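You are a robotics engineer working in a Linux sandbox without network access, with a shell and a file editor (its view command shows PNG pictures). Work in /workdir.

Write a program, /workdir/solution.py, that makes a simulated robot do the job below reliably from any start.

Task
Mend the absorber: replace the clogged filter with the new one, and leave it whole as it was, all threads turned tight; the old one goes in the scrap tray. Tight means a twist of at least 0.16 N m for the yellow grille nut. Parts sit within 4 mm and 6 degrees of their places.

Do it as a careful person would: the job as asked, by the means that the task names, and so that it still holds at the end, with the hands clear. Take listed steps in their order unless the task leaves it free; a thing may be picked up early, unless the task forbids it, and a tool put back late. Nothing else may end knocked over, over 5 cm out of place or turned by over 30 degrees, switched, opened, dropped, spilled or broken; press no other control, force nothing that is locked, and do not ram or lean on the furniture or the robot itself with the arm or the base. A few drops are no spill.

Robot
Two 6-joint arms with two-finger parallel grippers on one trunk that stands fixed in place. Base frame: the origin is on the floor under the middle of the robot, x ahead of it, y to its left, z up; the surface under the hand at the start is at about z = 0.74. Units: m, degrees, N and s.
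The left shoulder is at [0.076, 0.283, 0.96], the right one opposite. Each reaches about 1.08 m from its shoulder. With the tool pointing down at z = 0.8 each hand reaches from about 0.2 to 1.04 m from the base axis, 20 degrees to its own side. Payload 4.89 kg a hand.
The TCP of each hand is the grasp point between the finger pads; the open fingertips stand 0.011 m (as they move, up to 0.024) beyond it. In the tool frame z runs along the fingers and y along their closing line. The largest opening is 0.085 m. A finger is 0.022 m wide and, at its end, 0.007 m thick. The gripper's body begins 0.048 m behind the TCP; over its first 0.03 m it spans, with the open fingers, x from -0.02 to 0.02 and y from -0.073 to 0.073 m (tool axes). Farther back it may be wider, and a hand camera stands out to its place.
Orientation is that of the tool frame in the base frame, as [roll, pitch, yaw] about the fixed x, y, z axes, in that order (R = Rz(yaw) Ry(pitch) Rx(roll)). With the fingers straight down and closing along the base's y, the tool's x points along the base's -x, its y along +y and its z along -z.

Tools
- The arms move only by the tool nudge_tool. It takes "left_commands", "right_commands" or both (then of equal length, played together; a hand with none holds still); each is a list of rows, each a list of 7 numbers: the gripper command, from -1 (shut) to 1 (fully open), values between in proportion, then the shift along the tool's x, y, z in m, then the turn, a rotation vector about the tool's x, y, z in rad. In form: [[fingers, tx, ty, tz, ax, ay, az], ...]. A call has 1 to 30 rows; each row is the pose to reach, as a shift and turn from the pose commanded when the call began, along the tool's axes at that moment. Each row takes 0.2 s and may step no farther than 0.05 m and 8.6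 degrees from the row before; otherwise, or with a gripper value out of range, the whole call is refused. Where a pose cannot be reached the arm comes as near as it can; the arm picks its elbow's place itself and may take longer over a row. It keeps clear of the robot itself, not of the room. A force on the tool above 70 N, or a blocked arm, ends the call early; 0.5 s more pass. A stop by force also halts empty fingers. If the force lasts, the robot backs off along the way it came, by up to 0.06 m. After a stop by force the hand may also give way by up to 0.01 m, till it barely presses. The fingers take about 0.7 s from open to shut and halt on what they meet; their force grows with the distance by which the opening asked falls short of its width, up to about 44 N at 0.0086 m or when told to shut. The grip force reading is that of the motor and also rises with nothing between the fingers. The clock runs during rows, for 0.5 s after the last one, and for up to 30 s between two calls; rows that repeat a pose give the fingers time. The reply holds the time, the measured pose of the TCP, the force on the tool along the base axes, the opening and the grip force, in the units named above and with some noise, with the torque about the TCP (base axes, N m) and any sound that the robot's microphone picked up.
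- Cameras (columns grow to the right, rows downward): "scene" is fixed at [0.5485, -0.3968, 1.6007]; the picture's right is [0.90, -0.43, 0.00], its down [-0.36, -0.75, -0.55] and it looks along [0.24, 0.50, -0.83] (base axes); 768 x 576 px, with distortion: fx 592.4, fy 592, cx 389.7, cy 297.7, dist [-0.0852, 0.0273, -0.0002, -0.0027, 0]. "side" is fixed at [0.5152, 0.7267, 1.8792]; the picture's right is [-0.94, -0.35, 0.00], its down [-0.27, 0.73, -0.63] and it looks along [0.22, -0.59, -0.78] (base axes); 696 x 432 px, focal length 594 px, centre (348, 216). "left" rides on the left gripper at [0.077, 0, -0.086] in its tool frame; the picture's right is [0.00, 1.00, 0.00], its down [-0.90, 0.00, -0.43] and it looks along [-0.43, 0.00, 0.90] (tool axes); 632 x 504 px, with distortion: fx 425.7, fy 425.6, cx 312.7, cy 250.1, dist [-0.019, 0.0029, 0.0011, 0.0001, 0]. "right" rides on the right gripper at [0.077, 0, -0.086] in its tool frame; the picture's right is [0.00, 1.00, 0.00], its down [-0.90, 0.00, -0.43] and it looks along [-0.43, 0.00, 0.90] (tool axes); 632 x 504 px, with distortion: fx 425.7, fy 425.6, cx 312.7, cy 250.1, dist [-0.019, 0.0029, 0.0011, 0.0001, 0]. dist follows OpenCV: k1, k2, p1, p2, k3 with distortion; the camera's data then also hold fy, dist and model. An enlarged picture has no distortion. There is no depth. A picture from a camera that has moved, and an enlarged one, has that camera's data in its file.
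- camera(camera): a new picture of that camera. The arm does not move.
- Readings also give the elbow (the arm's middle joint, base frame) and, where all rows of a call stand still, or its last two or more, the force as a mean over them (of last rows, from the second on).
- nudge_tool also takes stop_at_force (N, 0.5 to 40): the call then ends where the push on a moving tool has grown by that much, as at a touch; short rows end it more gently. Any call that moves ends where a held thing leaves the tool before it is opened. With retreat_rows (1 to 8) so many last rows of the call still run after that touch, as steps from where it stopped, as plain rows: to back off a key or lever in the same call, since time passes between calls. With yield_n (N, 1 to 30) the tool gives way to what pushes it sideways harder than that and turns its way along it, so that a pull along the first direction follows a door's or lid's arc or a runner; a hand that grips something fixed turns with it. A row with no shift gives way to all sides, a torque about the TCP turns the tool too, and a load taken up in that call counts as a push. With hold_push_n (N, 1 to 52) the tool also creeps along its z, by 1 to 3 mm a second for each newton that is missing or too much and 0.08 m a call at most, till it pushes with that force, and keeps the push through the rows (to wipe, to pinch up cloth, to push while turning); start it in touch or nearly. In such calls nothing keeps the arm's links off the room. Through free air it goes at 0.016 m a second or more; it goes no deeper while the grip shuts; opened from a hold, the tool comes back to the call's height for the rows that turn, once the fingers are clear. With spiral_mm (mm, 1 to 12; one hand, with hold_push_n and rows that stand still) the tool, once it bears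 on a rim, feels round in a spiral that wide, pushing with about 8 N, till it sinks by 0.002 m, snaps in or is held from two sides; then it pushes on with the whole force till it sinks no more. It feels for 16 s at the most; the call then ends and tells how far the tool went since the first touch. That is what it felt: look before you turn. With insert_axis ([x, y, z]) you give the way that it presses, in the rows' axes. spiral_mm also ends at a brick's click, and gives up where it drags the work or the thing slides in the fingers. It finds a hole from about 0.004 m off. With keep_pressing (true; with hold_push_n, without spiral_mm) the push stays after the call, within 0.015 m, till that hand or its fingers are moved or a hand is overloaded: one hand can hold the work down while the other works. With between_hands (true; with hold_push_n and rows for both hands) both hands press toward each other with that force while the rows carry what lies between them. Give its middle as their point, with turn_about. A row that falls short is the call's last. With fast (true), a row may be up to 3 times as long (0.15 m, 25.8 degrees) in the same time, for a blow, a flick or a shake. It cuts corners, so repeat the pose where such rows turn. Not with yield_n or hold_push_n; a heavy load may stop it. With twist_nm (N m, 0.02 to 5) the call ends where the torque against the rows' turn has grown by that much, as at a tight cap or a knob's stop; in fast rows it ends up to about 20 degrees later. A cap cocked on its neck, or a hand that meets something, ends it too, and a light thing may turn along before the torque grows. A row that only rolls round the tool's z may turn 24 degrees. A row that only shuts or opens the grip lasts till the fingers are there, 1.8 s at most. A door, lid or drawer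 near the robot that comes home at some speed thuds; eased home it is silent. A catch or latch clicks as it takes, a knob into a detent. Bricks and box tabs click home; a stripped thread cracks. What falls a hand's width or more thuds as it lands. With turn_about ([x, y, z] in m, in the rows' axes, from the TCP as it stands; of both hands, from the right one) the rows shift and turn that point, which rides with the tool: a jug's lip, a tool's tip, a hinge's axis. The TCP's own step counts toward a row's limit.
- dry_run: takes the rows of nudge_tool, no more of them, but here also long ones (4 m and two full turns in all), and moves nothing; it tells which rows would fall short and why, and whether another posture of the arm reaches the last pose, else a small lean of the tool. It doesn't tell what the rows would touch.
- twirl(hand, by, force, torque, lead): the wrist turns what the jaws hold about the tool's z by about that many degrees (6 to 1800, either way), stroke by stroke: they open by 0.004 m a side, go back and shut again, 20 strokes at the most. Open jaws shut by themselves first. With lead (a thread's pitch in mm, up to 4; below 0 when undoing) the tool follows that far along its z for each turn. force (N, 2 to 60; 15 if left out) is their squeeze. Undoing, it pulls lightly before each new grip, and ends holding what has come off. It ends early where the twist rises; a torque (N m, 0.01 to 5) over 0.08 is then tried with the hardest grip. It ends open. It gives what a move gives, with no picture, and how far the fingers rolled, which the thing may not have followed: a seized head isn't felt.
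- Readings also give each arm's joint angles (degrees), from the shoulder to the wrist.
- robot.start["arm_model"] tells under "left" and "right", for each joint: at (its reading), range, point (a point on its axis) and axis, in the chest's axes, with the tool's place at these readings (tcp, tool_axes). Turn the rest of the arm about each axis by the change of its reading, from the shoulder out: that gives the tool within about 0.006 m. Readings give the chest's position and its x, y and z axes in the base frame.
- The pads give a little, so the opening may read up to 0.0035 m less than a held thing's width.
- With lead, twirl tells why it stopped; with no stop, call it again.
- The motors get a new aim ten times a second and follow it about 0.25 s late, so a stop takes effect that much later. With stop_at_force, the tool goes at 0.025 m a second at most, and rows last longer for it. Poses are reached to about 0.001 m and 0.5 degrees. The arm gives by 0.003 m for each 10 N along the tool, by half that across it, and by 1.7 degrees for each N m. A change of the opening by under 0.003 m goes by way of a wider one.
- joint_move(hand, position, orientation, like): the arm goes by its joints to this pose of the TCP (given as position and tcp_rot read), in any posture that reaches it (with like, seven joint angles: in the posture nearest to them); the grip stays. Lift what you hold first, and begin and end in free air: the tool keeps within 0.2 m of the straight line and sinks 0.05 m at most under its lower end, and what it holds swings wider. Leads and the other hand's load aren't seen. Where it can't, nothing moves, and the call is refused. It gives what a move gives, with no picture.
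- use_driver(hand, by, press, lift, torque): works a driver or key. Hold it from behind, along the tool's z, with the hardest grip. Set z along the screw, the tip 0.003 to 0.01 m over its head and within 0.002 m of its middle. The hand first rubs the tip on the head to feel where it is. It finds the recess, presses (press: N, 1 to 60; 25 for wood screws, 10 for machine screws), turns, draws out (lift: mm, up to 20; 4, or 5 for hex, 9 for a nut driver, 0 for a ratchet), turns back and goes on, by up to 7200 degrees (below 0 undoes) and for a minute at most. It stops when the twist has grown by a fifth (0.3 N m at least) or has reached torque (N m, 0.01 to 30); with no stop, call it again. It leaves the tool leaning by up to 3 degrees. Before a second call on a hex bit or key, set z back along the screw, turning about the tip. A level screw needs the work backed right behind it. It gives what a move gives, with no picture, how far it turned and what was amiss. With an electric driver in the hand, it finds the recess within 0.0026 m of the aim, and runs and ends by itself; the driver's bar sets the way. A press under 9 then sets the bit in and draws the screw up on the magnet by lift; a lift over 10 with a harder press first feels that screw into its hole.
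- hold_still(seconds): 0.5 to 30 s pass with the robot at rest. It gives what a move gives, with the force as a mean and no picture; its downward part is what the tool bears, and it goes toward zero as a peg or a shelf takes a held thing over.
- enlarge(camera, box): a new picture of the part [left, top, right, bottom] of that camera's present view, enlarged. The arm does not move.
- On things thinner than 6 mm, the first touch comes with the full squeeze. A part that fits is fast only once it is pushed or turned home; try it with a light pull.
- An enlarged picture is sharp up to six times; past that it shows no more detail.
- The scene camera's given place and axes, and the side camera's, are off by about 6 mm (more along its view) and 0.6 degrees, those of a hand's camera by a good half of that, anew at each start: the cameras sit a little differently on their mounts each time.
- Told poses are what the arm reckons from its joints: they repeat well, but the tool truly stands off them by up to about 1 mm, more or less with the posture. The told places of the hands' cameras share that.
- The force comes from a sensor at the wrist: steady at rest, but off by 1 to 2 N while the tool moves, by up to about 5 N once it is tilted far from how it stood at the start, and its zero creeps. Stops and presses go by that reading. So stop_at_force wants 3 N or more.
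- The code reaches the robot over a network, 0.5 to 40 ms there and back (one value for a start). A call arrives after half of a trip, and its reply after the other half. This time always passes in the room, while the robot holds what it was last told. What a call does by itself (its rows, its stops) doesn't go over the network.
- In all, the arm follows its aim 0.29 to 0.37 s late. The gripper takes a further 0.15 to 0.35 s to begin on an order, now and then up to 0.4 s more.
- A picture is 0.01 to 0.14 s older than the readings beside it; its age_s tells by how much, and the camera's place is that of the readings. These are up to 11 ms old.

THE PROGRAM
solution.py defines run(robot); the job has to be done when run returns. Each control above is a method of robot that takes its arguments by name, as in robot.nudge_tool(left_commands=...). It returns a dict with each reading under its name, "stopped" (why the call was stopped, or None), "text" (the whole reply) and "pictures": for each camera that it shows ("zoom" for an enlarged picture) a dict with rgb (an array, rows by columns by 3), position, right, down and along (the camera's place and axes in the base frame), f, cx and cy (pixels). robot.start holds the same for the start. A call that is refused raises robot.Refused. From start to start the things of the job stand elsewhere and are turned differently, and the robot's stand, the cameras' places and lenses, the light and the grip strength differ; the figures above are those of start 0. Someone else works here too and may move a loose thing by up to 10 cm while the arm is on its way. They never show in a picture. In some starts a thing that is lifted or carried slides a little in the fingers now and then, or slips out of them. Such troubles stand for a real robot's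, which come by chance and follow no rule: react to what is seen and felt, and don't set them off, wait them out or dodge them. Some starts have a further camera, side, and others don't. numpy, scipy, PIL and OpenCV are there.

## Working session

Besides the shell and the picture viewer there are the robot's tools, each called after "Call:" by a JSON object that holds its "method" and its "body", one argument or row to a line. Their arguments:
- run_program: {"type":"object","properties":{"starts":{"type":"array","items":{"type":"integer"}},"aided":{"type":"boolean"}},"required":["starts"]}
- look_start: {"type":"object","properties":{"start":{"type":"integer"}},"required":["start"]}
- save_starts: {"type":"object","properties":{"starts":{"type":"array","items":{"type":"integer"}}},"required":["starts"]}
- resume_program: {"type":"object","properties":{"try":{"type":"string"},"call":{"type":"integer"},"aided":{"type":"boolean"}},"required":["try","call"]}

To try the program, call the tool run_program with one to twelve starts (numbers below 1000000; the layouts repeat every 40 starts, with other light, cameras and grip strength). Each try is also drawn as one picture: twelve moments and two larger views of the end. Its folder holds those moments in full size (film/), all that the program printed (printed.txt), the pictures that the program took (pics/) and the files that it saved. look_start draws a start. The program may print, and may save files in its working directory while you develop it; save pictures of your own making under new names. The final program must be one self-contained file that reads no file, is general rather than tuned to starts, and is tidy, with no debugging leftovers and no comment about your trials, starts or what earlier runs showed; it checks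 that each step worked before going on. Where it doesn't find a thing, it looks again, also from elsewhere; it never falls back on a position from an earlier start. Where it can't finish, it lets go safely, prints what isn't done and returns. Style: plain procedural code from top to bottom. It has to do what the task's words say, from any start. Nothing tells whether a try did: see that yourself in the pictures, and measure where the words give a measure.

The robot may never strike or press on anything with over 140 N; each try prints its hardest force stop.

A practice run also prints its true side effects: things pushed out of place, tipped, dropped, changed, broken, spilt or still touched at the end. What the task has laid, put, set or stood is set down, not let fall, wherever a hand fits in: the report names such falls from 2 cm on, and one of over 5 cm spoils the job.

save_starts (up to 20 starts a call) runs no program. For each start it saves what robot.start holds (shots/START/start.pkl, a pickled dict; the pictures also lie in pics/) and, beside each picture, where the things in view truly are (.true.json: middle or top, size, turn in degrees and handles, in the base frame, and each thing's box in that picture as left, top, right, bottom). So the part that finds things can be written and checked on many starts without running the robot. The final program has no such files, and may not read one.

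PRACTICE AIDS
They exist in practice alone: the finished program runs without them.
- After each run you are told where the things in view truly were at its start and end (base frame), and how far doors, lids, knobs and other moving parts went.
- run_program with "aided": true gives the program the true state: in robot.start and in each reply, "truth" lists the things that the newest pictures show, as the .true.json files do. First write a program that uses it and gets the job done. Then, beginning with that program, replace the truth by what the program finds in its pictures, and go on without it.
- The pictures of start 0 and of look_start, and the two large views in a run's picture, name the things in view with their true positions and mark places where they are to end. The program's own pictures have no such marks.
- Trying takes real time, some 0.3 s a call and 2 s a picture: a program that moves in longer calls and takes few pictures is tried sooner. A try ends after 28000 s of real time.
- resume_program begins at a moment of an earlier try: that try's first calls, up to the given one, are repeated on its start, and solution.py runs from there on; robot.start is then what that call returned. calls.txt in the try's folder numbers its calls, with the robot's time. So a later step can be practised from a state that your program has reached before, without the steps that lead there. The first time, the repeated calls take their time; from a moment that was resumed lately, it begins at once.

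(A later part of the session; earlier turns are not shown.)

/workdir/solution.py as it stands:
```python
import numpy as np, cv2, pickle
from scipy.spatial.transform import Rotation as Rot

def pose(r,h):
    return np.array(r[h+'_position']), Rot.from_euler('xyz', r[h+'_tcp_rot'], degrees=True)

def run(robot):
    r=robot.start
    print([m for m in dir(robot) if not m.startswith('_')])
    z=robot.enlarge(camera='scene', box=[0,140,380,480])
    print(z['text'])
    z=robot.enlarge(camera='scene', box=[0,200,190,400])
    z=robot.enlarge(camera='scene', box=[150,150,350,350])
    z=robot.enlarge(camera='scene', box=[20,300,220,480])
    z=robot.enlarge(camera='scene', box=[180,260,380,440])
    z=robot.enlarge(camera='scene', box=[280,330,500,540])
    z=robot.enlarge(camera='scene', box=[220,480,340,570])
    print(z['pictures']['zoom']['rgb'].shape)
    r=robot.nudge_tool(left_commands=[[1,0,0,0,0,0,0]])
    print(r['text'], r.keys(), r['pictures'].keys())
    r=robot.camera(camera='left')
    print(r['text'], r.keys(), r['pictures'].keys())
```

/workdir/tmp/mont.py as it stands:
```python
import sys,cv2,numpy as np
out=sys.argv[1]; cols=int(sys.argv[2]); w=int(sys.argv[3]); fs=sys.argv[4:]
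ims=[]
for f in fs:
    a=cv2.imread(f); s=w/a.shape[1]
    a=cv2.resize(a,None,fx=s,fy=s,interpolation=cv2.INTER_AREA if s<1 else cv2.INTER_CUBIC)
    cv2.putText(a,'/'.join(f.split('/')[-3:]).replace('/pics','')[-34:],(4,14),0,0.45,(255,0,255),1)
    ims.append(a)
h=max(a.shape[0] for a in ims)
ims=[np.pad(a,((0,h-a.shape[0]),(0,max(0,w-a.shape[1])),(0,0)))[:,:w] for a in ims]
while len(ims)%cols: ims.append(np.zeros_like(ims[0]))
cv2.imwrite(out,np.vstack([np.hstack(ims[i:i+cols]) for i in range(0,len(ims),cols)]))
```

```bash
cd /workdir; cat > tmp/lib0.py <<'E'
import numpy as np, cv2, pickle, time
from scipy.spatial.transform import Rotation as Rot
np.set_printoptions(precision=4,suppress=True,linewidth=160)
S={}
def note(r):
    for k,v in r.items():
        if k.startswith(('left','right','time')): S[k]=v
    if 'truth' in r: S['truth']=r['truth']
    return r
def pose(h):
    return np.array(S[h+'_position']), Rot.from_euler('xyz', S[h+'_tcp_rot'], degrees=True)
def down(yaw=0,lean=0):
    return Rot.from_euler('z',yaw,degrees=True)*Rot.from_euler('y',-lean,degrees=True)*Rot.from_euler('y',180,degrees=True)
G={'left':1,'right':1}
def show(h,tag,r=None):
    print(tag,'t',S['time_s'],'p',S[h+'_position'],'rot',S[h+'_tcp_rot'],'F',S[h+'_ft_force'],'T',S[h+'_torque'],'w',S[h+'_grip_width'],'g',S[h+'_grasp_force'],'q',S[h+'_joint angles'], '' if r is None else ('stopped: %s'%r['stopped']))
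    if r is not None:
        for l in r['text'].split('\n'):
            if not l.startswith(('left_','right_','chest','time_s')) and 'joints allow' not in l: print('    |',l)
            elif l.startswith(h+'_mean'): print('    |',l)
def move(robot,h,p=None,R=None,g=None,step=0.04,hold=0,**kw):
    p0,R0=pose(h)
    p=p0 if p is None else np.array(p,float); R=R0 if R is None else R
    if g is not None: G[h]=g
    d=R0.inv().apply(p-p0); a=(R0.inv()*R).as_rotvec()
    n=max(1,int(np.ceil(np.linalg.norm(d)/step)),int(np.ceil(np.degrees(np.linalg.norm(a))/8)))
    rows=[[G[h],*(d*k/n),*(a*k/n)] for k in range(1,n+1)]
    rows+= [rows[-1]]*hold
    r=note(robot.nudge_tool(**{h+'_commands':[[float(x) for x in w] for w in rows]},**kw))
    show(h,'move->%s'%p,r)
    return r
def grip(robot,h,g):
    G[h]=g
    r=note(robot.nudge_tool(**{h+'_commands':[[g,0,0,0,0,0,0]]*3}))
    show(h,'grip %s'%g,r); return r
def cam(robot,c):
    r=note(robot.camera(camera=c)); return r['pictures'][c]
def truth():
    t=S['truth']
    print('truth',[(x['name'],x.get('centre'),x.get('yaw'),x.get('tilt')) for x in (t if isinstance(t,list) else t['things']) if 'centre' in x])
E
cat tmp/lib0.py - > solution.py <<'E'
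def run(robot):
    note(robot.start); print(robot.start['truth'])
    A=np.array([0.82,0.12,0])
    h='left'
    move(robot,h,A+[0,0,1.0],down()); cam(robot,h)
    move(robot,h,A+[0,0,0.92],down()); cam(robot,h)
    move(robot,h,A+[0,0,0.92],down(-90)); cam(robot,h)
    move(robot,h,A+[0,0,0.92],down(90)); cam(robot,h)
    move(robot,h,A+[0,0.073,0.90],down(0)); cam(robot,h)
    move(robot,h,None,None,g=0); cam(robot,h)
    grip(robot,h,-1); cam(robot,h)
    move(robot,h,A+[0,0.073,0.86],down(0),step=0.005,stop_at_force=4); cam(robot,h)
    move(robot,h,A+[0,0.073,0.90],down(0))
    grip(robot,h,0)
    move(robot,h,A+[0,0.073,0.86],down(0),step=0.01,stop_at_force=5); cam(robot,h)
    move(robot,h,A+[0,0.073,0.845],down(0),step=0.003,stop_at_force=4); cam(robot,h)
    p,R=pose(h)
    move(robot,h,p+[0,0,0.004],down(0))
    grip(robot,h,-1); cam(robot,h); truth()
E
```

```text
(no output)
```

Call:
{"method": "run_program", "body": {
  "starts": [0],
  "aided": true
}}

```text
start 0: the program crashed; ended at 18 s after 21 calls; force stops 0; side effects: none; picture: runs/004_start0/film.png
truly, at the start (base frame, m): new filter middle [0.905, -0.075, 0.761], turned -90.0 degrees; white dust filter middle [0.82, 0.12, 0.817], turned -90.0 degrees; blue grille middle [0.82, 0.12, 0.837], turned -90.0 degrees; yellow grille nut middle [0.82, 0.193, 0.839], turned -90.0 degrees; yellow grille nut middle [0.82, 0.047, 0.839], turned -90.0 degrees; scrap tray top [0.738, -0.15, 0.756], turned -90.0 degrees; scrap tray middle [0.738, -0.15, 0.763], turned -90.0 degrees
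truly, at the end (base frame, m): new filter middle [0.905, -0.075, 0.761], turned -90.0 degrees; white dust filter middle [0.82, 0.12, 0.817], turned -90.0 degrees; blue grille middle [0.82, 0.12, 0.837], turned -90.0 degrees; yellow grille nut middle [0.82, 0.193, 0.839], turned -90.0 degrees; yellow grille nut middle [0.82, 0.047, 0.839], turned -90.0 degrees; scrap tray top [0.738, -0.15, 0.756], turned -90.0 degrees; absorber housing middle [0.82, 0.12, 0.795], turned -90.0 degrees; absorber work board middle [0.81, 0.12, 0.75], turned -90.0 degrees; absorber leaflet middle [1.11, 0.058, 0.873], turned -97.0 degrees; scrap tray middle [0.738, -0.15, 0.763], turned -90.0 degrees
52.0, 101.2, 90.5, -175.1] stopped: None
    | left_mean force: [0.1, 0.2, 0.0]
grip -1 t 14.2 p [0.8195, 0.119, 0.9204] rot [-179.5, -0.1, -7.5] F [0.3, 0.1, 0.3] T [-0.02, 0.04, 0.01] w 0.0 g 31.9 q [12.3, 49.1, 0.0, 52.0, 101.2, 90.5, -175.1] stopped: None
    | left_mean force: [0.15, 0.18, 0.11]
move->[0.82  0.193 0.86 ] t 15.1 p [0.8192, 0.1179, 0.9199] rot [-179.5, -0.1, -7.5] F [0.1, 0.4, 0.1] T [-0.05, 0.02, 0.01] w 0.0 g 31.9 q [12.4, 49.1, 0.0, 52.1, 101.3, 90.5, -175.1] stopped: None
    | left hand out of reach, approached as far as the arm can: row 1 (row 1: joint 6 at its end (1 is at the shoulder); short by 0.005 m and 8.0 degrees)
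move->[0.82  0.193 0.9  ] t 16.0 p [0.8192, 0.118, 0.9199] rot [-179.5, -0.1, -7.5] F [0.2, 0.2, 0.2] T [-0.03, 0.03, 0.01] w 0.0 g 31.9 q [12.4, 49.1, 0.0, 52.1, 101.2, 90.5, -175.1] stopped: None
    | left hand out of reach, approached as far as the arm can: row 1 (row 1: joint 6 at its end (1 is at the shoulder); short by 0.004 m and 8.0 degrees)
grip 0 t 17.6 p [0.8192, 0.118, 0.9198] rot [-179.5, -0.1, -7.9] F [0.4, 0.2, -0.1] T [-0.03, 0.07, 0.0] w 0.0424 g 0.2 q [12.4, 49.1, 0.0, 52.1, 101.2, 90.5, -175.5] stopped: None
    | left_mean force: [0.27, 0.34, -0.08]
move->[0.82  0.193 0.86 ] t 18.4 p [0.8185, 0.1173, 0.9201] rot [-179.5, -0.1, -7.9] F [0.2, 0.7, -0.4] T [-0.1, 0.05, 0.01] w 0.0424 g 0.1 q [12.5, 49.1, 0.0, 52.1, 101.3, 90.5, -175.4] stopped: None
    | left hand out of reach, approached as far as the arm can: row 1 (row 1: joint 6 at its end (1 is at the shoulder); short by 0.005 m and 8.0 degrees)
Traceback (most recent call last):
  File "solution.py", line 56, in run
    move(robot,h,A+[0,0.073,0.845],down(0),step=0.003,stop_at_force=4); cam(robot,h)
    ~~~~^^^^^^^^^^^^^^^^^^^^^^^^^^^^^^^^^^^^^^^^^^^^^^^^^^^^^^^^^^^^^^
  File "solution.py", line 29, in move
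    r=note(robot.nudge_tool(**{h+'_commands':[[float(x) for x in w] for w in rows]},**kw))
           ~~~~~~~~~~~~~~~~^^^^^^^^^^^^^^^^^^^^^^^^^^^^^^^^^^^^^^^^^^^^^^^^^^^^^^^^^^^^^^
Refused: the rows must be a list of 1 to 30 entries
```

```bash
cd /workdir; ls runs/004_start0/pics/*.png; head -c 3500 runs/004_start0/printed.txt; python3 tmp/mont.py tmp/m.jpg 3 632 $(ls runs/004_start0/pics/0*_left.png | sed -n 2,7p)
```

```text
runs/004_start0/pics/000_left.png
runs/004_start0/pics/000_right.png
runs/004_start0/pics/000_scene.png
runs/004_start0/pics/000_side.png
runs/004_start0/pics/002_left.png
runs/004_start0/pics/004_left.png
runs/004_start0/pics/007_left.png
runs/004_start0/pics/009_left.png
runs/004_start0/pics/011_left.png
runs/004_start0/pics/014_left.png
runs/004_start0/pics/016_left.png
runs/004_start0/pics/018_left.png
runs/004_start0/pics/023_left.png
[{'name': 'new filter', 'centre': [0.905, -0.075, 0.761], 'size': [0.11, 0.11, 0.018], 'yaw': -90.0, 'tilt': 0, 'foot_top_z': [0.752, 0.77]}, {'name': 'white dust filter', 'centre': [0.82, 0.12, 0.817], 'size': [0.11, 0.11, 0.018], 'yaw': -90.0, 'tilt': 0, 'foot_top_z': [0.808, 0.826]}, {'name': 'blue grille', 'centre': [0.82, 0.12, 0.837], 'size': [0.17, 0.126, 0.02], 'yaw': -90.0, 'tilt': 0, 'foot_top_z': [0.827, 0.847]}, {'name': 'yellow grille nut', 'centre': [0.82, 0.193, 0.839], 'size': [0.028, 0.028, 0.016], 'yaw': -90.0, 'tilt': 0, 'foot_top_z': [0.831, 0.847]}, {'name': 'yellow grille nut', 'centre': [0.82, 0.047, 0.839], 'size': [0.028, 0.028, 0.016], 'yaw': -90.0, 'tilt': 0, 'foot_top_z': [0.831, 0.847]}, {'name': 'scrap tray', 'top': [0.738, -0.15, 0.756], 'size': [0.152, 0.142], 'yaw': -90.0}, {'name': 'scrap tray', 'centre': [0.738, -0.15, 0.763], 'size': [0.16, 0.15, 0.022], 'yaw': -90.0, 'tilt':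 0, 'foot_top_z': [0.752, 0.774]}]
move->[0.82 0.12 1.  ] t 2.5 p [0.8194, 0.1201, 0.9999] rot [179.9, -0.2, -180.0] F [-0.5, 0.0, 0.4] T [-0.02, -0.08, 0.0] w 0.0853 g 0.1 q [12.1, 47.7, 0.0, 42.8, 90.3, 90.1, 12.1] stopped: None
move->[0.82 0.12 0.92] t 3.5 p [0.821, 0.1201, 0.9198] rot [-179.9, 0.2, -180.0] F [0.4, -0.2, -0.2] T [0.02, 0.04, 0.01] w 0.0853 g 0.2 q [12.0, 49.2, 0.0, 52.1, 101.5, 89.9, 12.0] stopped: None
move->[0.82 0.12 0.92] t 6.6 p [0.8201, 0.1198, 0.9201] rot [180.0, 0.2, 90.0] F [0.3, 0.0, 0.1] T [0.01, 0.02, 0.0] w 0.0853 g 0.0 q [12.0, 49.1, 0.0, 52.1, 101.2, 89.8, -78.0] stopped: None
move->[0.82 0.12 0.92] t 9.9 p [0.8195, 0.119, 0.9203] rot [-180.0, 0.1, -7.5] F [0.2, 0.1, 0.1] T [-0.02, 0.02, 0.01] w 0.0853 g 0.0 q [12.2, 49.2, 0.0, 52.0, 101.1, 90.0, -175.4] stopped: None
    | left hand out of reach, approached as far as the arm can: row 13 (row 13: joint 6 at its end (1 is at the shoulder); short by 0.001 m and 4.0 degrees)
move->[0.82  0.193 0.9  ] t 10.7 p [0.8195, 0.119, 0.9204] rot [-179.5, -0.1, -7.5] F [0.0, 0.5, 0.0] T [-0.07, -0.01, 0.0] w 0.0853 g 0.1 q [12.3, 49.1, 0.0, 52.0, 101.2, 90.5, -175.2] stopped: None
    | left hand out of reach, approached as far as the arm can: row 1 (row 1: joint 6 at its end (1 is at the shoulder); short by 0.004 m and 8.0 degrees)
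move->[0.8195 0.119  0.9204] t 12.2 p [0.8195, 0.119, 0.9204] rot [-179.5, -0.1, -7.5] F [-0.2, 0.1, 0.2] T [-0.01, -0.04, 0.0] w 0.0424 g 0.1 q [12.3, 49.1, 0.0, 52.0, 101.2, 90.5, -175.1] stopped: None
    | left_mean force: [0.1, 0.2, 0.0]
grip -1 t 14.2 p [0.8195, 0.119, 0.9204] rot [-179.5, -0.1, -7.5] F [0.3, 0.1, 0.3] T [-0.02, 0.04, 0.01] w 0.0 g 31.9 q [12.3, 49.1, 0.0, 52.0, 101.2, 90.5, -175.1] stopped: None
    | left_mean force: [0.15, 0.18, 0.11]
move->[0.82  0.193 0.86 ] t 15.1 p [0.8192, 0.1179, 0.9199] rot [-179.5, -0.1, -7.5] F [0.1, 0.4, 0.1] T [-0.05, 0.02, 0.01] w 0.0 g 31.9 q [12.4, 49.1, 0.0, 52.1, 101.3, 90.5, -175.1] stopped: None
    | left hand out of reach, approached as far as the arm can: row 1 (row 1: joint 6 at its end (1 is at the shoulder); short by 0.005 m and 8.0 degrees)
move->[0.82  0.193 0.9  ] t 16.0 p [0.8192, 0.118, 0.9199] rot [-179.5, -0.1, -7.5] F [0.2, 0.2, 0.2] T [-0.03, 0.03, 0.01] w 0.0 g 31.9 q [12.4, 49.1, 0.0, 52.1, 101.2, 90.5, -175.1] stopped: None
    | left hand out of reach, approached as far as the arm can: row 1 (row 1: joint 6 at its end (1 is at the shoulder); short by 0.004 m and 8.0 degrees)
grip 0 t 17.6 p [0.8192, 0.118, 0.9198] rot [-179.5, -0.1, -7.9] F [0.4, 0.2, 
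```

View /workdir/tmp/m.jpg

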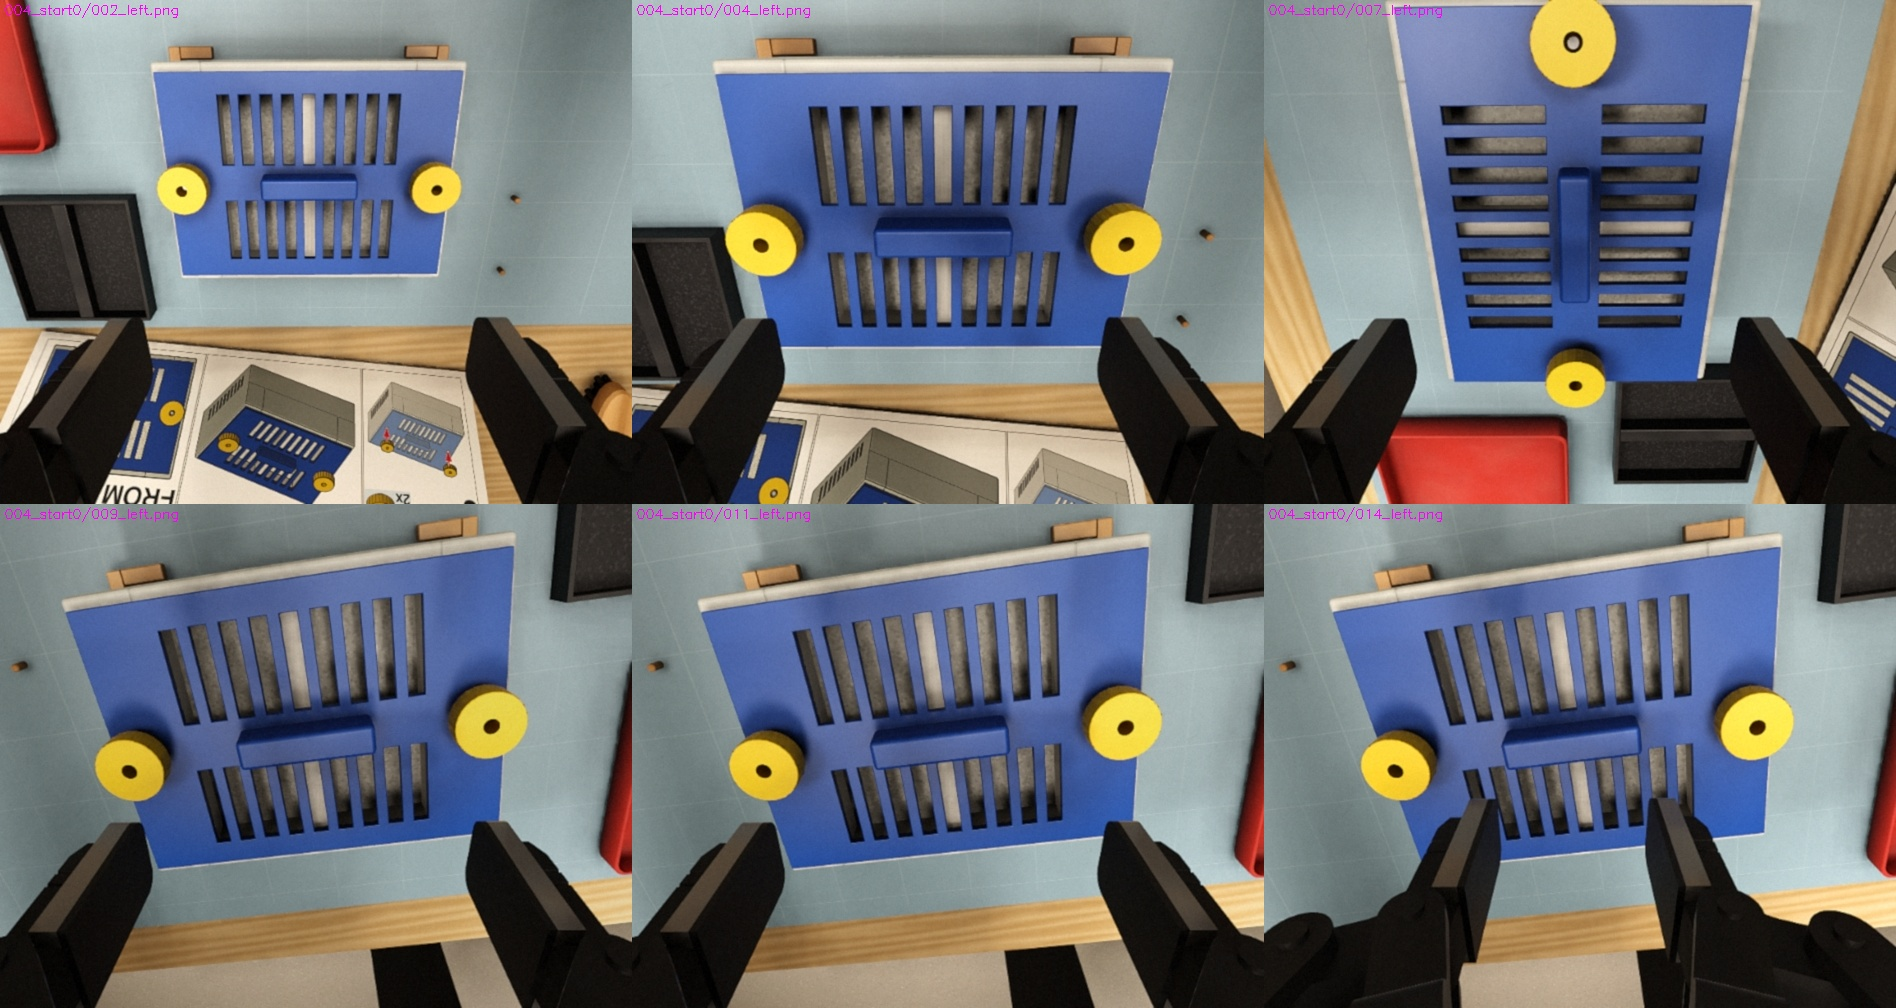

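```bash
cd /workdir; cat > tmp/lib0.py <<'E'
import numpy as np, cv2, pickle, time
from scipy.spatial.transform import Rotation as Rot
np.set_printoptions(precision=4,suppress=True,linewidth=160)
S={}
LOG=open('log.txt','w')
def log(*a): print(*a,file=LOG,flush=True)
N=[0]
def note(r):
    for k,v in r.items():
        if k.startswith(('left','right','time')): S[k]=v
    if 'truth' in r: S['truth']=r['truth']
    return r
def pose(h):
    return np.array(S[h+'_position']), Rot.from_euler('xyz', S[h+'_tcp_rot'], degrees=True)
R0=Rot.from_euler('y',180,degrees=True)
def down(yaw=0,lean=(0,0)):
    return Rot.from_rotvec([lean[0],lean[1],0],degrees=True)*Rot.from_euler('z',yaw,degrees=True)*R0
def split(R):
    z=R.apply([0,0,1]); ax=np.cross([0,0,-1],z); s=np.linalg.norm(ax)
    v=ax/max(s,1e-9)*np.arctan2(s,-z[2])
    return np.degrees((Rot.from_rotvec(-v)*R*R0.inv()).as_rotvec()[2]),np.degrees(v[:2])
G={'left':1,'right':1}
def show(h,tag,r=None):
    y,l=split(pose(h)[1])
    log(tag,'t',S['time_s'],'p',S[h+'_position'],'yaw %.1f'%y,l.round(1),'F',S[h+'_ft_force'],'T',S[h+'_torque'],'w',S[h+'_grip_width'],'g',S[h+'_grasp_force'],'el',S[h+'_joint angles'][3],'q6',S[h+'_joint angles'][6], '' if r is None or not r['stopped'] else ('stopped: %s'%r['stopped']))
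    if r is not None:
        for l in r['text'].split('\n'):
            if not l.startswith(('left_','right_','chest','time_s')) and 'joints allow' not in l: log('    |',l)
            elif l.startswith(h+'_mean'): log('    |',l)
def move(robot,h,p=None,yaw=None,lean=(0,0),g=None,step=0.04,hold=0,**kw):
    p0,Ra=pose(h); y0,l0=split(Ra)
    p=p0 if p is None else np.array(p,float); yaw=y0 if yaw is None else yaw; lean=np.array(lean,float)
    if g is not None: G[h]=g
    n=max(1,int(np.ceil(np.linalg.norm(p-p0)/step)),int(np.ceil(np.hypot(yaw-y0,np.linalg.norm(lean-l0))/8)))
    rows=[[G[h],*Ra.inv().apply((p-p0)*k/n),*(Ra.inv()*down(y0+(yaw-y0)*k/n,l0+(lean-l0)*k/n)).as_rotvec()] for k in range(1,n+1)]
    rows+= [rows[-1]]*hold
    r=note(robot.nudge_tool(**{h+'_commands':[[float(x) for x in w] for w in rows]},**kw))
    show(h,'move->%s'%p,r)
    return r
def grip(robot,h,g):
    G[h]=g
    r=note(robot.nudge_tool(**{h+'_commands':[[g,0,0,0,0,0,0]]*3}))
    show(h,'grip %s'%g,r); return r
def cam(robot,c):
    r=note(robot.camera(camera=c)); return r['pictures'][c]
def truth(*names):
    t=S['truth']
    log('truth',[(x['name'],x.get('centre'),x.get('yaw'),x.get('tilt')) for x in t if 'centre' in x and (not names or any(n in x['name'] for n in names))])
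def twirl(robot,h,**kw):
    r=note(robot.twirl(hand=h,**kw)); show(h,'twirl %s'%kw,r); return r
E
cat tmp/lib0.py - > solution.py <<'E'
def run(robot):
    note(robot.start)
    A=np.array([0.82,0.12,0])
    h='left'
    move(robot,h,A+[0,0.073,0.90],0,g=-1,hold=2); cam(robot,h)
    move(robot,h,A+[0,0.073,0.86],0,step=0.005,stop_at_force=4); cam(robot,h)
    grip(robot,h,-1)
    move(robot,h,A+[0,0.073,0.90],0)
    grip(robot,h,0)
    move(robot,h,A+[0,0.073,0.865],0,step=0.01,stop_at_force=5); cam(robot,h)
    move(robot,h,A+[0,0.073,0.845],0,step=0.003,stop_at_force=4); cam(robot,h)
    grip(robot,h,0)
    p,R=pose(h)
    move(robot,h,p+[0,0,0.004],0)
    grip(robot,h,-1); cam(robot,h); truth('nut')
    twirl(robot,h,by=-360,force=40,lead=-1.0); cam(robot,h); truth('nut')
    twirl(robot,h,by=-1800,force=30,lead=-1.0); cam(robot,h); truth('nut')
    cam(robot,'scene')
E
```

```text
(no output)
```

Call:
{"method": "run_program", "body": {
  "starts": [0],
  "aided": true
}}

```text
start 0: the program ran to its end; ended at 127 s after 20 calls; force stops 0; side effects: none; picture: runs/005_start0/film.png
truly, at the start (base frame, m): new filter middle [0.905, -0.075, 0.761], turned -90.0 degrees; white dust filter middle [0.82, 0.12, 0.817], turned -90.0 degrees; blue grille middle [0.82, 0.12, 0.837], turned -90.0 degrees; yellow grille nut middle [0.82, 0.193, 0.839], turned -90.0 degrees; yellow grille nut middle [0.82, 0.047, 0.839], turned -90.0 degrees; scrap tray top [0.738, -0.15, 0.756], turned -90.0 degrees; scrap tray middle [0.738, -0.15, 0.763], turned -90.0 degrees
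truly, at the end (base frame, m): new filter middle [0.905, -0.075, 0.761], turned -90.0 degrees; white dust filter middle [0.82, 0.12, 0.817], turned -90.0 degrees; blue grille middle [0.82, 0.12, 0.837], turned -90.0 degrees; yellow grille nut middle [0.82, 0.193, 0.842], turned 48.0 degrees; yellow grille nut middle [0.82, 0.047, 0.839], turned -90.0 degrees; scrap tray top [0.738, -0.15, 0.756], turned -90.0 degrees; absorber housing middle [0.82, 0.12, 0.795], turned -90.0 degrees; absorber work board middle [0.81, 0.12, 0.75], turned -90.0 degrees; absorber leaflet middle [1.11, 0.058, 0.873], turned -97.0 degrees; scrap tray middle [0.738, -0.15, 0.763], turned -90.0 degrees; clothes brush middle [1.105, 0.43, 0.757], turned -170.0 degrees
```

```bash
cd /workdir; ls runs/005_start0; cat runs/005_start0/log.txt; python3 tmp/mont.py tmp/m.jpg 3 632 $(ls runs/005_start0/pics/0*_left.png | sed -n '2p;3p;5p;6p;7p;8p')
```

```text
calls.txt
film
film.png
log.txt
pics
printed.txt
solution.py
move->[0.82  0.193 0.9  ] t 3.1 p [0.8197, 0.193, 0.8999] yaw 0.1 [-0. -0.] F [0.3, 0.6, 0.3] T [-0.09, 0.03, 0.0] w 0.0 g 35.8 el 60.7 q6 6.9 
    | left_mean force: [0.67, -0.15, 0.13]
move->[0.82  0.193 0.86 ] t 5.3 p [0.8195, 0.1932, 0.8701] yaw 0.1 [-0. -0.] F [0.0, 0.1, 1.7] T [0.0, 0.07, 0.01] w 0.0 g 35.4 el 62.6 q6 6.9 stopped: stopped in row 8 (left hand): the force on the tool changed by as much as was asked; the commanded pose now lies on the row's line, as far along as the tool got
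    | stopped in row 8 (left hand): the force on the tool changed by as much as was asked; the commanded pose now lies on the row's line, as far along as the tool got
grip -1 t 6.6 p [0.8196, 0.1931, 0.8701] yaw 0.1 [-0. -0.] F [0.2, -0.1, 0.5] T [0.01, 0.04, 0.0] w 0.0 g 35.6 el 62.6 q6 6.9 
    | left_mean force: [0.17, 0.21, 0.73]
move->[0.82  0.193 0.9  ] t 7.5 p [0.8205, 0.1934, 0.9007] yaw 0.1 [-0. -0.] F [0.2, -0.1, -0.2] T [0.01, 0.04, 0.0] w 0.0 g 35.3 el 60.5 q6 6.9 
grip 0 t 9.4 p [0.8205, 0.1934, 0.9002] yaw -0.4 [ 0. -0.] F [0.1, 0.0, 0.0] T [0.0, 0.02, 0.0] w 0.0424 g 0.0 el 60.4 q6 6.5 
    | left_mean force: [0.27, -0.01, -0.12]
move->[0.82  0.193 0.865] t 11.4 p [0.8201, 0.1921, 0.8645] yaw 0.2 [0. 0.] F [0.0, 0.4, 0.3] T [-0.05, 0.0, 0.02] w 0.0424 g 0.1 el 62.7 q6 7.1 
move->[0.82  0.193 0.845] t 13.3 p [0.8207, 0.1932, 0.8524] yaw 0.1 [-0.1  0.1] F [-0.2, 0.2, 1.1] T [-0.01, 0.01, 0.01] w 0.0424 g 0.0 el 63.3 q6 7.0 stopped: stopped in row 7 (left hand): the force on the tool changed by as much as was asked; the commanded pose now lies on the row's line, as far along as the tool got
    | stopped in row 7 (left hand): the force on the tool changed by as much as was asked; the commanded pose now lies on the row's line, as far along as the tool got
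grip 0 t 14.5 p [0.8207, 0.1931, 0.8524] yaw 0.1 [0. 0.] F [0.2, 0.5, 0.7] T [-0.04, 0.05, 0.01] w 0.0424 g 0.0 el 63.3 q6 7.0 
    | left_mean force: [0.28, 0.36, 0.64]
move->[0.8207 0.1931 0.8564] t 15.4 p [0.8204, 0.1933, 0.8566] yaw 0.1 [0. 0.] F [0.4, 0.1, 0.3] T [-0.01, 0.06, -0.01] w 0.0424 g 0.0 el 63.1 q6 7.0 
grip -1 t 17.2 p [0.8204, 0.1934, 0.8567] yaw 0.1 [-0.   0.1] F [1.6, 0.6, -0.3] T [0.01, 0.09, -0.02] w 0.0279 g 43.2 el 63.1 q6 7.0 
    | left_mean force: [0.35, 0.42, 0.14]
truth [('yellow grille nut', [0.82, 0.193, 0.839], -90.0, 0), ('yellow grille nut', [0.82, 0.047, 0.839], -90.0, 0)]
twirl {'by': -360, 'force': 40, 'lead': -1.0} t 56.4 p [0.8208, 0.1934, 0.8579] yaw -0.5 [ 0. -0.] F [0.1, 0.0, 0.0] T [0.0, 0.01, 0.0] w 0.0416 g 0.0 el 63.1 q6 6.3 
    | left_mean force: [0.05, -0.11, -0.22]
    | fingers rolled: -360.0
    | strokes: 4
truth [('yellow grille nut', [0.82, 0.193, 0.84], -91.0, 0), ('yellow grille nut', [0.82, 0.047, 0.839], -90.0, 0)]
twirl {'by': -1800, 'force': 30, 'lead': -1.0} t 126.5 p [0.8199, 0.1931, 0.8619] yaw 138.9 [0.6 0.3] F [0.1, 0.0, -0.2] T [0.0, 0.01, 0.0] w 0.0416 g 0.0 el 62.5 q6 146.0 
    | left_mean force: [0.04, -0.15, -0.16]
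    | fingers rolled: -860.0
    | strokes: 6
truth [('yellow grille nut', [0.82, 0.193, 0.842], 48.0, 0), ('yellow grille nut', [0.82, 0.047, 0.839], -90.0, 0)]
```

View /workdir/tmp/m.jpg

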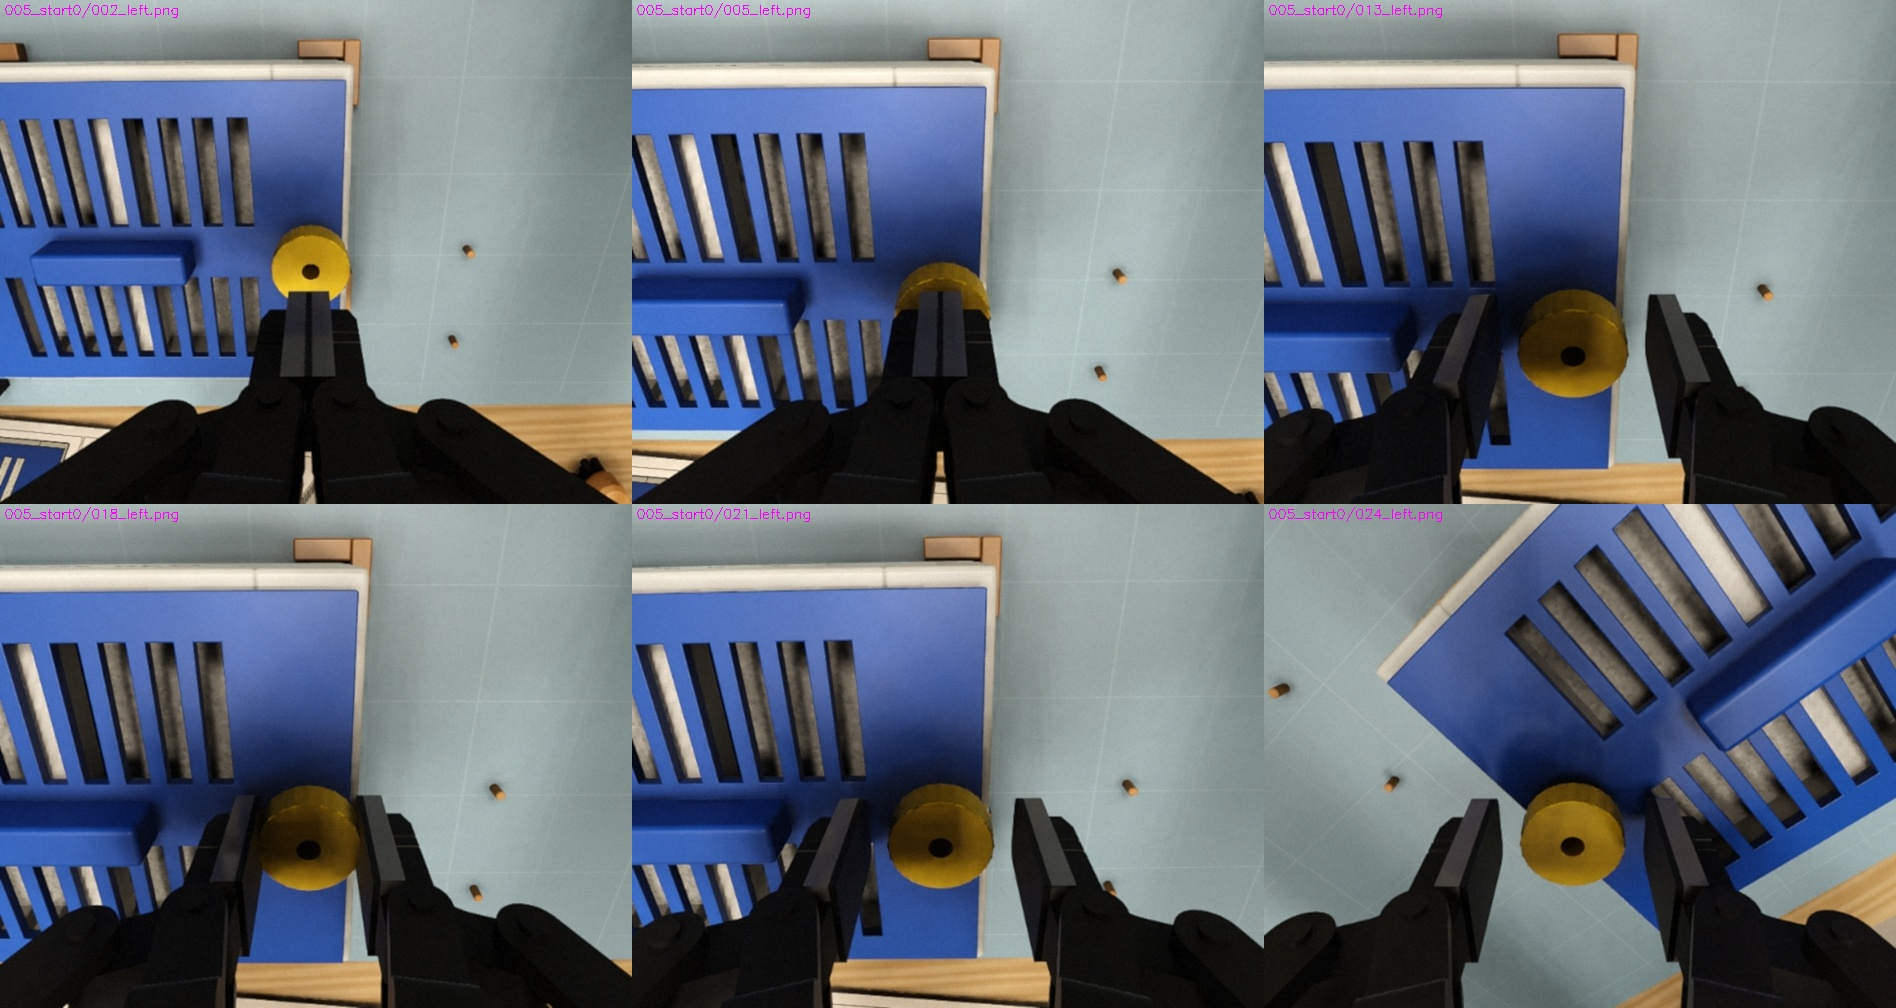

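```bash
cd /workdir; cat runs/005_start0/calls.txt | tail -5; cat tmp/lib0.py - > solution.py <<'E'
def run(robot):
    note(robot.start)
    A=np.array([0.82,0.12,0])
    h='left'
    for i in range(5):
        r=twirl(robot,h,by=-720,force=30,lead=-1.0); cam(robot,h); truth('nut')
        if S[h+'_grasp_force']>3: break
    G[h]=-1
    p,R=pose(h)
    move(robot,h,p+[0,0,0.02],step=0.005,stop_at_force=6); cam(robot,h); truth('nut')
    move(robot,h,A+[0,0.073,0.90],0); cam(robot,h); truth('nut')
    note(robot.enlarge(camera='left',box=[213,200,413,400]))
    note(robot.enlarge(camera='side',box=[270,260,340,330]))
    move(robot,h,A+[0,0.16,0.90],0); cam(robot,h); truth('nut')
E
```

```text
16 56.4 s twirl
17 56.4 s camera
18 126.5 s twirl
19 126.5 s camera
20 126.6 s camera
```

Call:
{"method": "resume_program", "body": {
  "try": "runs/005_start0",
  "call": 18,
  "aided": true
}}

```text
start 0: the program ran to its end; ended at 219 s after 12 calls; force stops 0; side effects: absorber nut0 is still touched; picture: runs/006_start0/film.png
truly, at the start (base frame, m): new filter middle [0.905, -0.075, 0.761], turned -90.0 degrees; white dust filter middle [0.82, 0.12, 0.817], turned -90.0 degrees; blue grille middle [0.82, 0.12, 0.837], turned -90.0 degrees; yellow grille nut middle [0.82, 0.193, 0.839], turned -90.0 degrees; yellow grille nut middle [0.82, 0.047, 0.839], turned -90.0 degrees; scrap tray top [0.738, -0.15, 0.756], turned -90.0 degrees; scrap tray middle [0.738, -0.15, 0.763], turned -90.0 degrees
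truly, at the end (base frame, m): new filter middle [0.905, -0.075, 0.761], turned -90.0 degrees; white dust filter middle [0.82, 0.12, 0.817], turned -90.0 degrees; blue grille middle [0.82, 0.12, 0.837], turned -90.0 degrees; yellow grille nut middle [0.821, 0.28, 0.88], turned 89.0 degrees; yellow grille nut middle [0.82, 0.047, 0.839], turned -90.0 degrees; scrap tray top [0.738, -0.15, 0.756], turned -90.0 degrees; absorber housing middle [0.82, 0.12, 0.795], turned -90.0 degrees; absorber work board middle [0.81, 0.12, 0.75], turned -90.0 degrees; scrap tray middle [0.738, -0.15, 0.763], turned -90.0 degrees; clothes brush middle [1.105, 0.43, 0.757], turned -170.0 degrees; absorber leaflet middle [1.11, 0.058, 0.873], turned -97.0 degrees; folded teal t-shirt middle [0.988, 0.668, 0.771], turned -89.0 degrees
```

```bash
cd /workdir; cat runs/006_start0/log.txt; ls runs/006_start0/pics/*.png; python3 tmp/mont.py tmp/m.jpg 3 632 $(ls runs/006_start0/pics/0*.png | tail -6)
```

```text
twirl {'by': -720, 'force': 30, 'lead': -1.0} t 192.4 p [0.8195, 0.194, 0.8647] yaw 139.1 [-0.2  0.8] F [-0.1, -0.2, 0.1] T [0.02, -0.02, 0.0] w 0.0416 g 0.0 el 62.1 q6 145.9 
    | left_mean force: [-0.02, -0.18, -0.28]
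    | fingers rolled: -720.0
    | strokes: 5
truth [('yellow grille nut', [0.82, 0.193, 0.844], 49.0, 0), ('yellow grille nut', [0.82, 0.047, 0.839], -90.0, 0)]
twirl {'by': -720, 'force': 30, 'lead': -1.0} t 210.9 p [0.8209, 0.1926, 0.8709] yaw 149.0 [-0.2  0.7] F [-0.2, 0.0, -0.7] T [0.0, -0.03, 0.0] w 0.0279 g 44.0 el 61.4 q6 155.8 stopped: it has come off its thread and is still held
    | fingers rolled: -190.0
    | strokes: 2
    | stopped: it has come off its thread and is still held
truth [('yellow grille nut', [0.82, 0.192, 0.85], -122.0, 1), ('yellow grille nut', [0.82, 0.047, 0.839], -90.0, 0)]
move->[0.8209 0.1926 0.8909] t 212.6 p [0.8206, 0.1928, 0.8904] yaw 149.0 [0.1 0.1] F [0.1, 0.2, -1.0] T [-0.02, 0.01, -0.01] w 0.0279 g 43.5 el 61.0 q6 155.9 
truth [('yellow grille nut', [0.819, 0.193, 0.87], -122.0, 1), ('yellow grille nut', [0.82, 0.047, 0.839], -90.0, 0)]
move->[0.82  0.193 0.9  ] t 217.1 p [0.8203, 0.1928, 0.8995] yaw 0.3 [-0.2 -0. ] F [0.0, 0.0, -0.3] T [0.0, 0.0, 0.0] w 0.0279 g 43.6 el 60.5 q6 7.2 
truth [('yellow grille nut', [0.821, 0.192, 0.879], 90.0, 1), ('yellow grille nut', [0.82, 0.047, 0.839], -90.0, 0)]
move->[0.82 0.28 0.9 ] t 218.6 p [0.8201, 0.2806, 0.9007] yaw -0.2 [-0.  -0.1] F [0.3, 0.0, -0.8] T [0.01, 0.02, 0.0] w 0.0279 g 43.7 el 66.0 q6 0.2 
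truth [('yellow grille nut', [0.821, 0.28, 0.88], 89.0, 1), ('yellow grille nut', [0.82, 0.047, 0.839], -90.0, 0)]
runs/006_start0/pics/027_left.png
runs/006_start0/pics/030_left.png
runs/006_start0/pics/032_left.png
runs/006_start0/pics/034_left.png
runs/006_start0/pics/035_zoom.png
runs/006_start0/pics/036_zoom.png
runs/006_start0/pics/038_left.png
```

View /workdir/tmp/m.jpg

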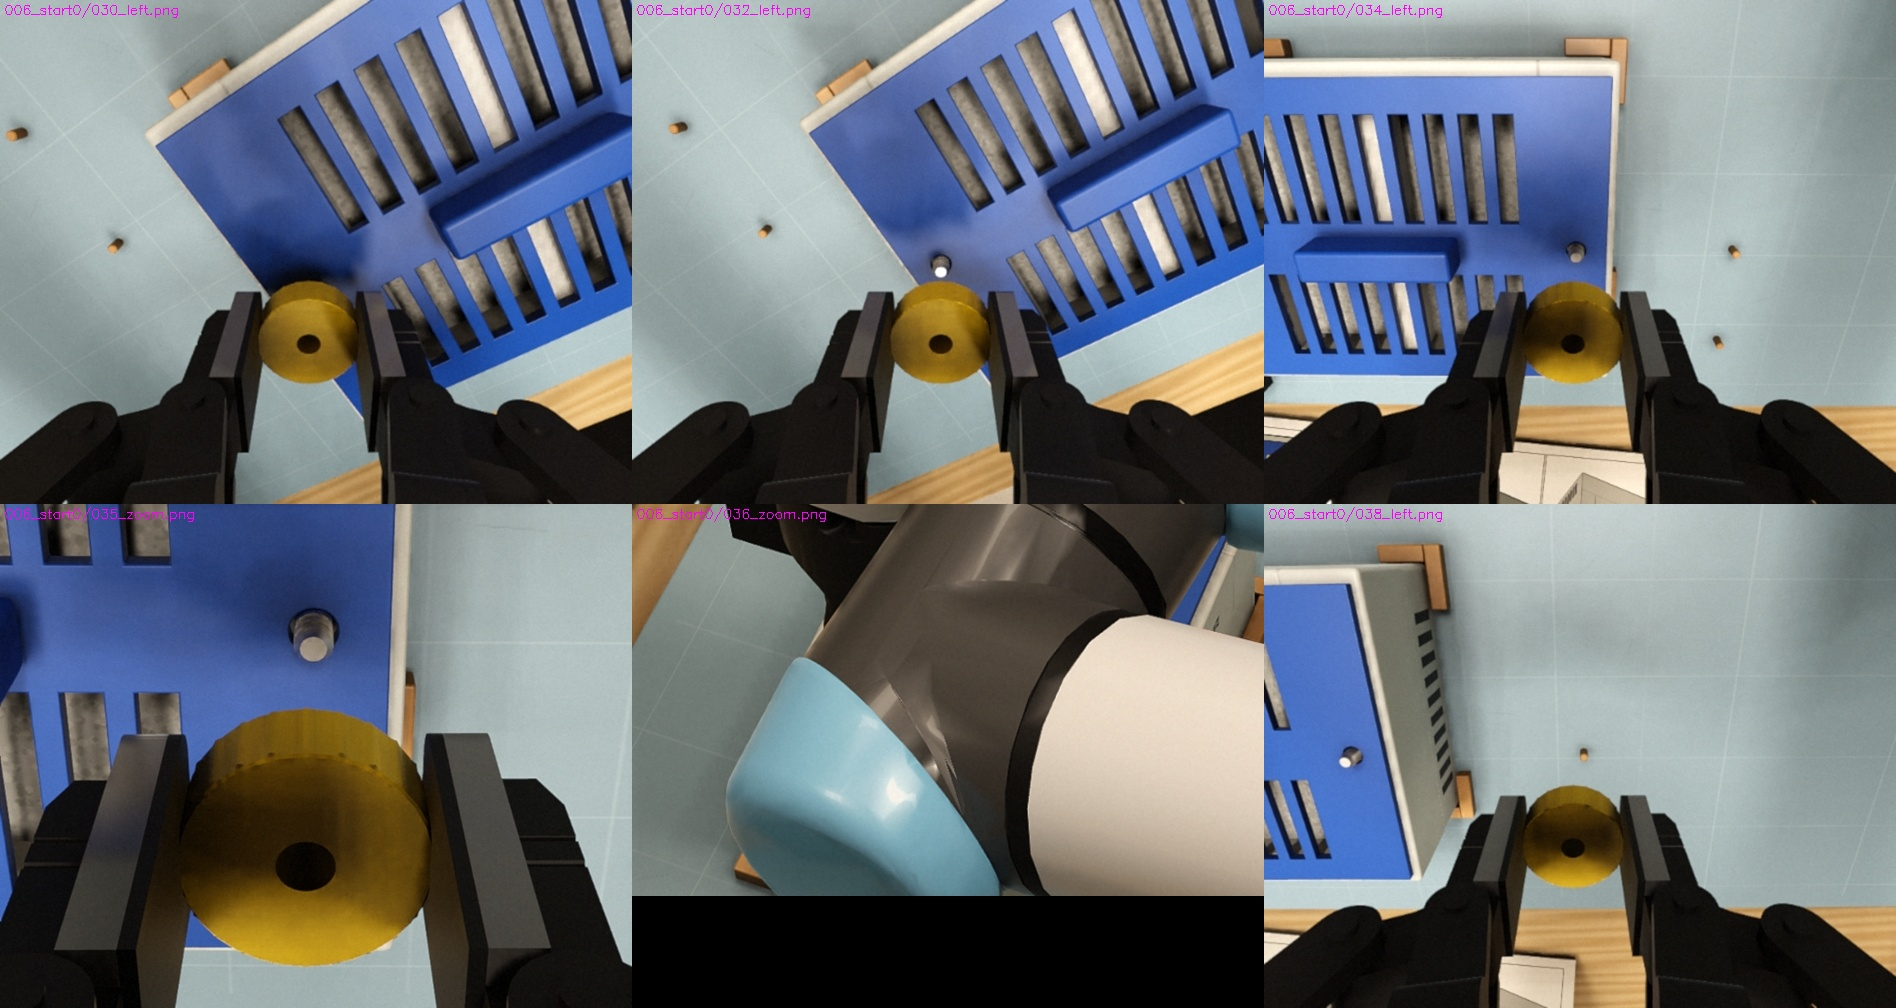

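```bash
cd /workdir; tail -3 runs/006_start0/calls.txt; cat >> tmp/lib0.py <<'E'
def rows(robot,h,rw,tag='rows',**kw):
    r=note(robot.nudge_tool(**{h+'_commands':[[float(x) for x in w] for w in rw]},**kw)); show(h,tag,r); G[h]=rw[-1][0]; return r
def roll(robot,h,deg,**kw):
    n=int(np.ceil(abs(deg)/23))
    return rows(robot,h,[[G[h],0,0,0,0,0,np.radians(deg*k/n)] for k in range(1,n+1)],'roll %g'%deg,**kw)
def W(w): return 2*w/0.085-1
E
cat tmp/lib0.py - > solution.py <<'E'
def run(robot):
    note(robot.start)
    A=np.array([0.82,0.12,0])
    h='left'; G[h]=-1
    move(robot,h,A+[-0.08,0.16,0.80],0)
    move(robot,h,A+[-0.08,0.16,0.77],0,step=0.003,stop_at_force=4); cam(robot,h); truth('nut')
    grip(robot,h,0); cam(robot,h); truth('nut')
    move(robot,h,A+[-0.08,0.16,0.90],0); cam(robot,h)
    move(robot,h,A+[0,-0.073,0.90],-130)
    move(robot,h,A+[0,-0.073,0.856],-130,hold=2)
    grip(robot,h,-1)
    for i in range(8):
        rows(robot,h,[[-1,0,0,0,0,0,np.radians(-1.5)]]*3)
    cam(robot,h); truth('nut')
    z=0.856
    for i in range(9):
        roll(robot,h,-280)
        rows(robot,h,[[-1,0,0,-0.0015,0,0,0]]*3,'pull')
        cam(robot,h); truth('nut')
        if S[h+'_mean force'][2]>-1.5: break
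        rows(robot,h,[[-1,0,0,0.0008,0,0,0]],'relax')
        grip(robot,h,W(0.04))
        roll(robot,h,280)
        grip(robot,h,-1)
    p,R=pose(h)
    move(robot,h,p+[0,0,0.02],step=0.005,stop_at_force=6); cam(robot,h); truth('nut')
E
```

```text
28 217.1 s enlarge
29 218.6 s nudge_tool
30 218.6 s camera
```

Call:
{"method": "resume_program", "body": {
  "try": "runs/006_start0",
  "call": 30,
  "aided": true
}}

```text
start 0: the program ran to its end; ended at 248 s after 24 calls; force stops 0; side effects: absorber nut1 is still touched; picture: runs/007_start0/film.png
truly, at the start (base frame, m): new filter middle [0.905, -0.075, 0.761], turned -90.0 degrees; white dust filter middle [0.82, 0.12, 0.817], turned -90.0 degrees; blue grille middle [0.82, 0.12, 0.837], turned -90.0 degrees; yellow grille nut middle [0.82, 0.193, 0.839], turned -90.0 degrees; yellow grille nut middle [0.82, 0.047, 0.839], turned -90.0 degrees; scrap tray top [0.738, -0.15, 0.756], turned -90.0 degrees; scrap tray middle [0.738, -0.15, 0.763], turned -90.0 degrees
truly, at the end (base frame, m): new filter middle [0.905, -0.075, 0.761], turned -90.0 degrees; white dust filter middle [0.82, 0.12, 0.817], turned -90.0 degrees; blue grille middle [0.82, 0.12, 0.837], turned -90.0 degrees; yellow grille nut middle [0.741, 0.279, 0.76], turned 90.0 degrees; yellow grille nut middle [0.82, 0.047, 0.84], turned -160.0 degrees; scrap tray top [0.738, -0.15, 0.756], turned -90.0 degrees; absorber housing middle [0.82, 0.12, 0.795], turned -90.0 degrees; absorber work board middle [0.81, 0.12, 0.75], turned -90.0 degrees; scrap tray middle [0.738, -0.15, 0.763], turned -90.0 degrees; absorber leaflet middle [1.11, 0.058, 0.873], turned -97.0 degrees
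```

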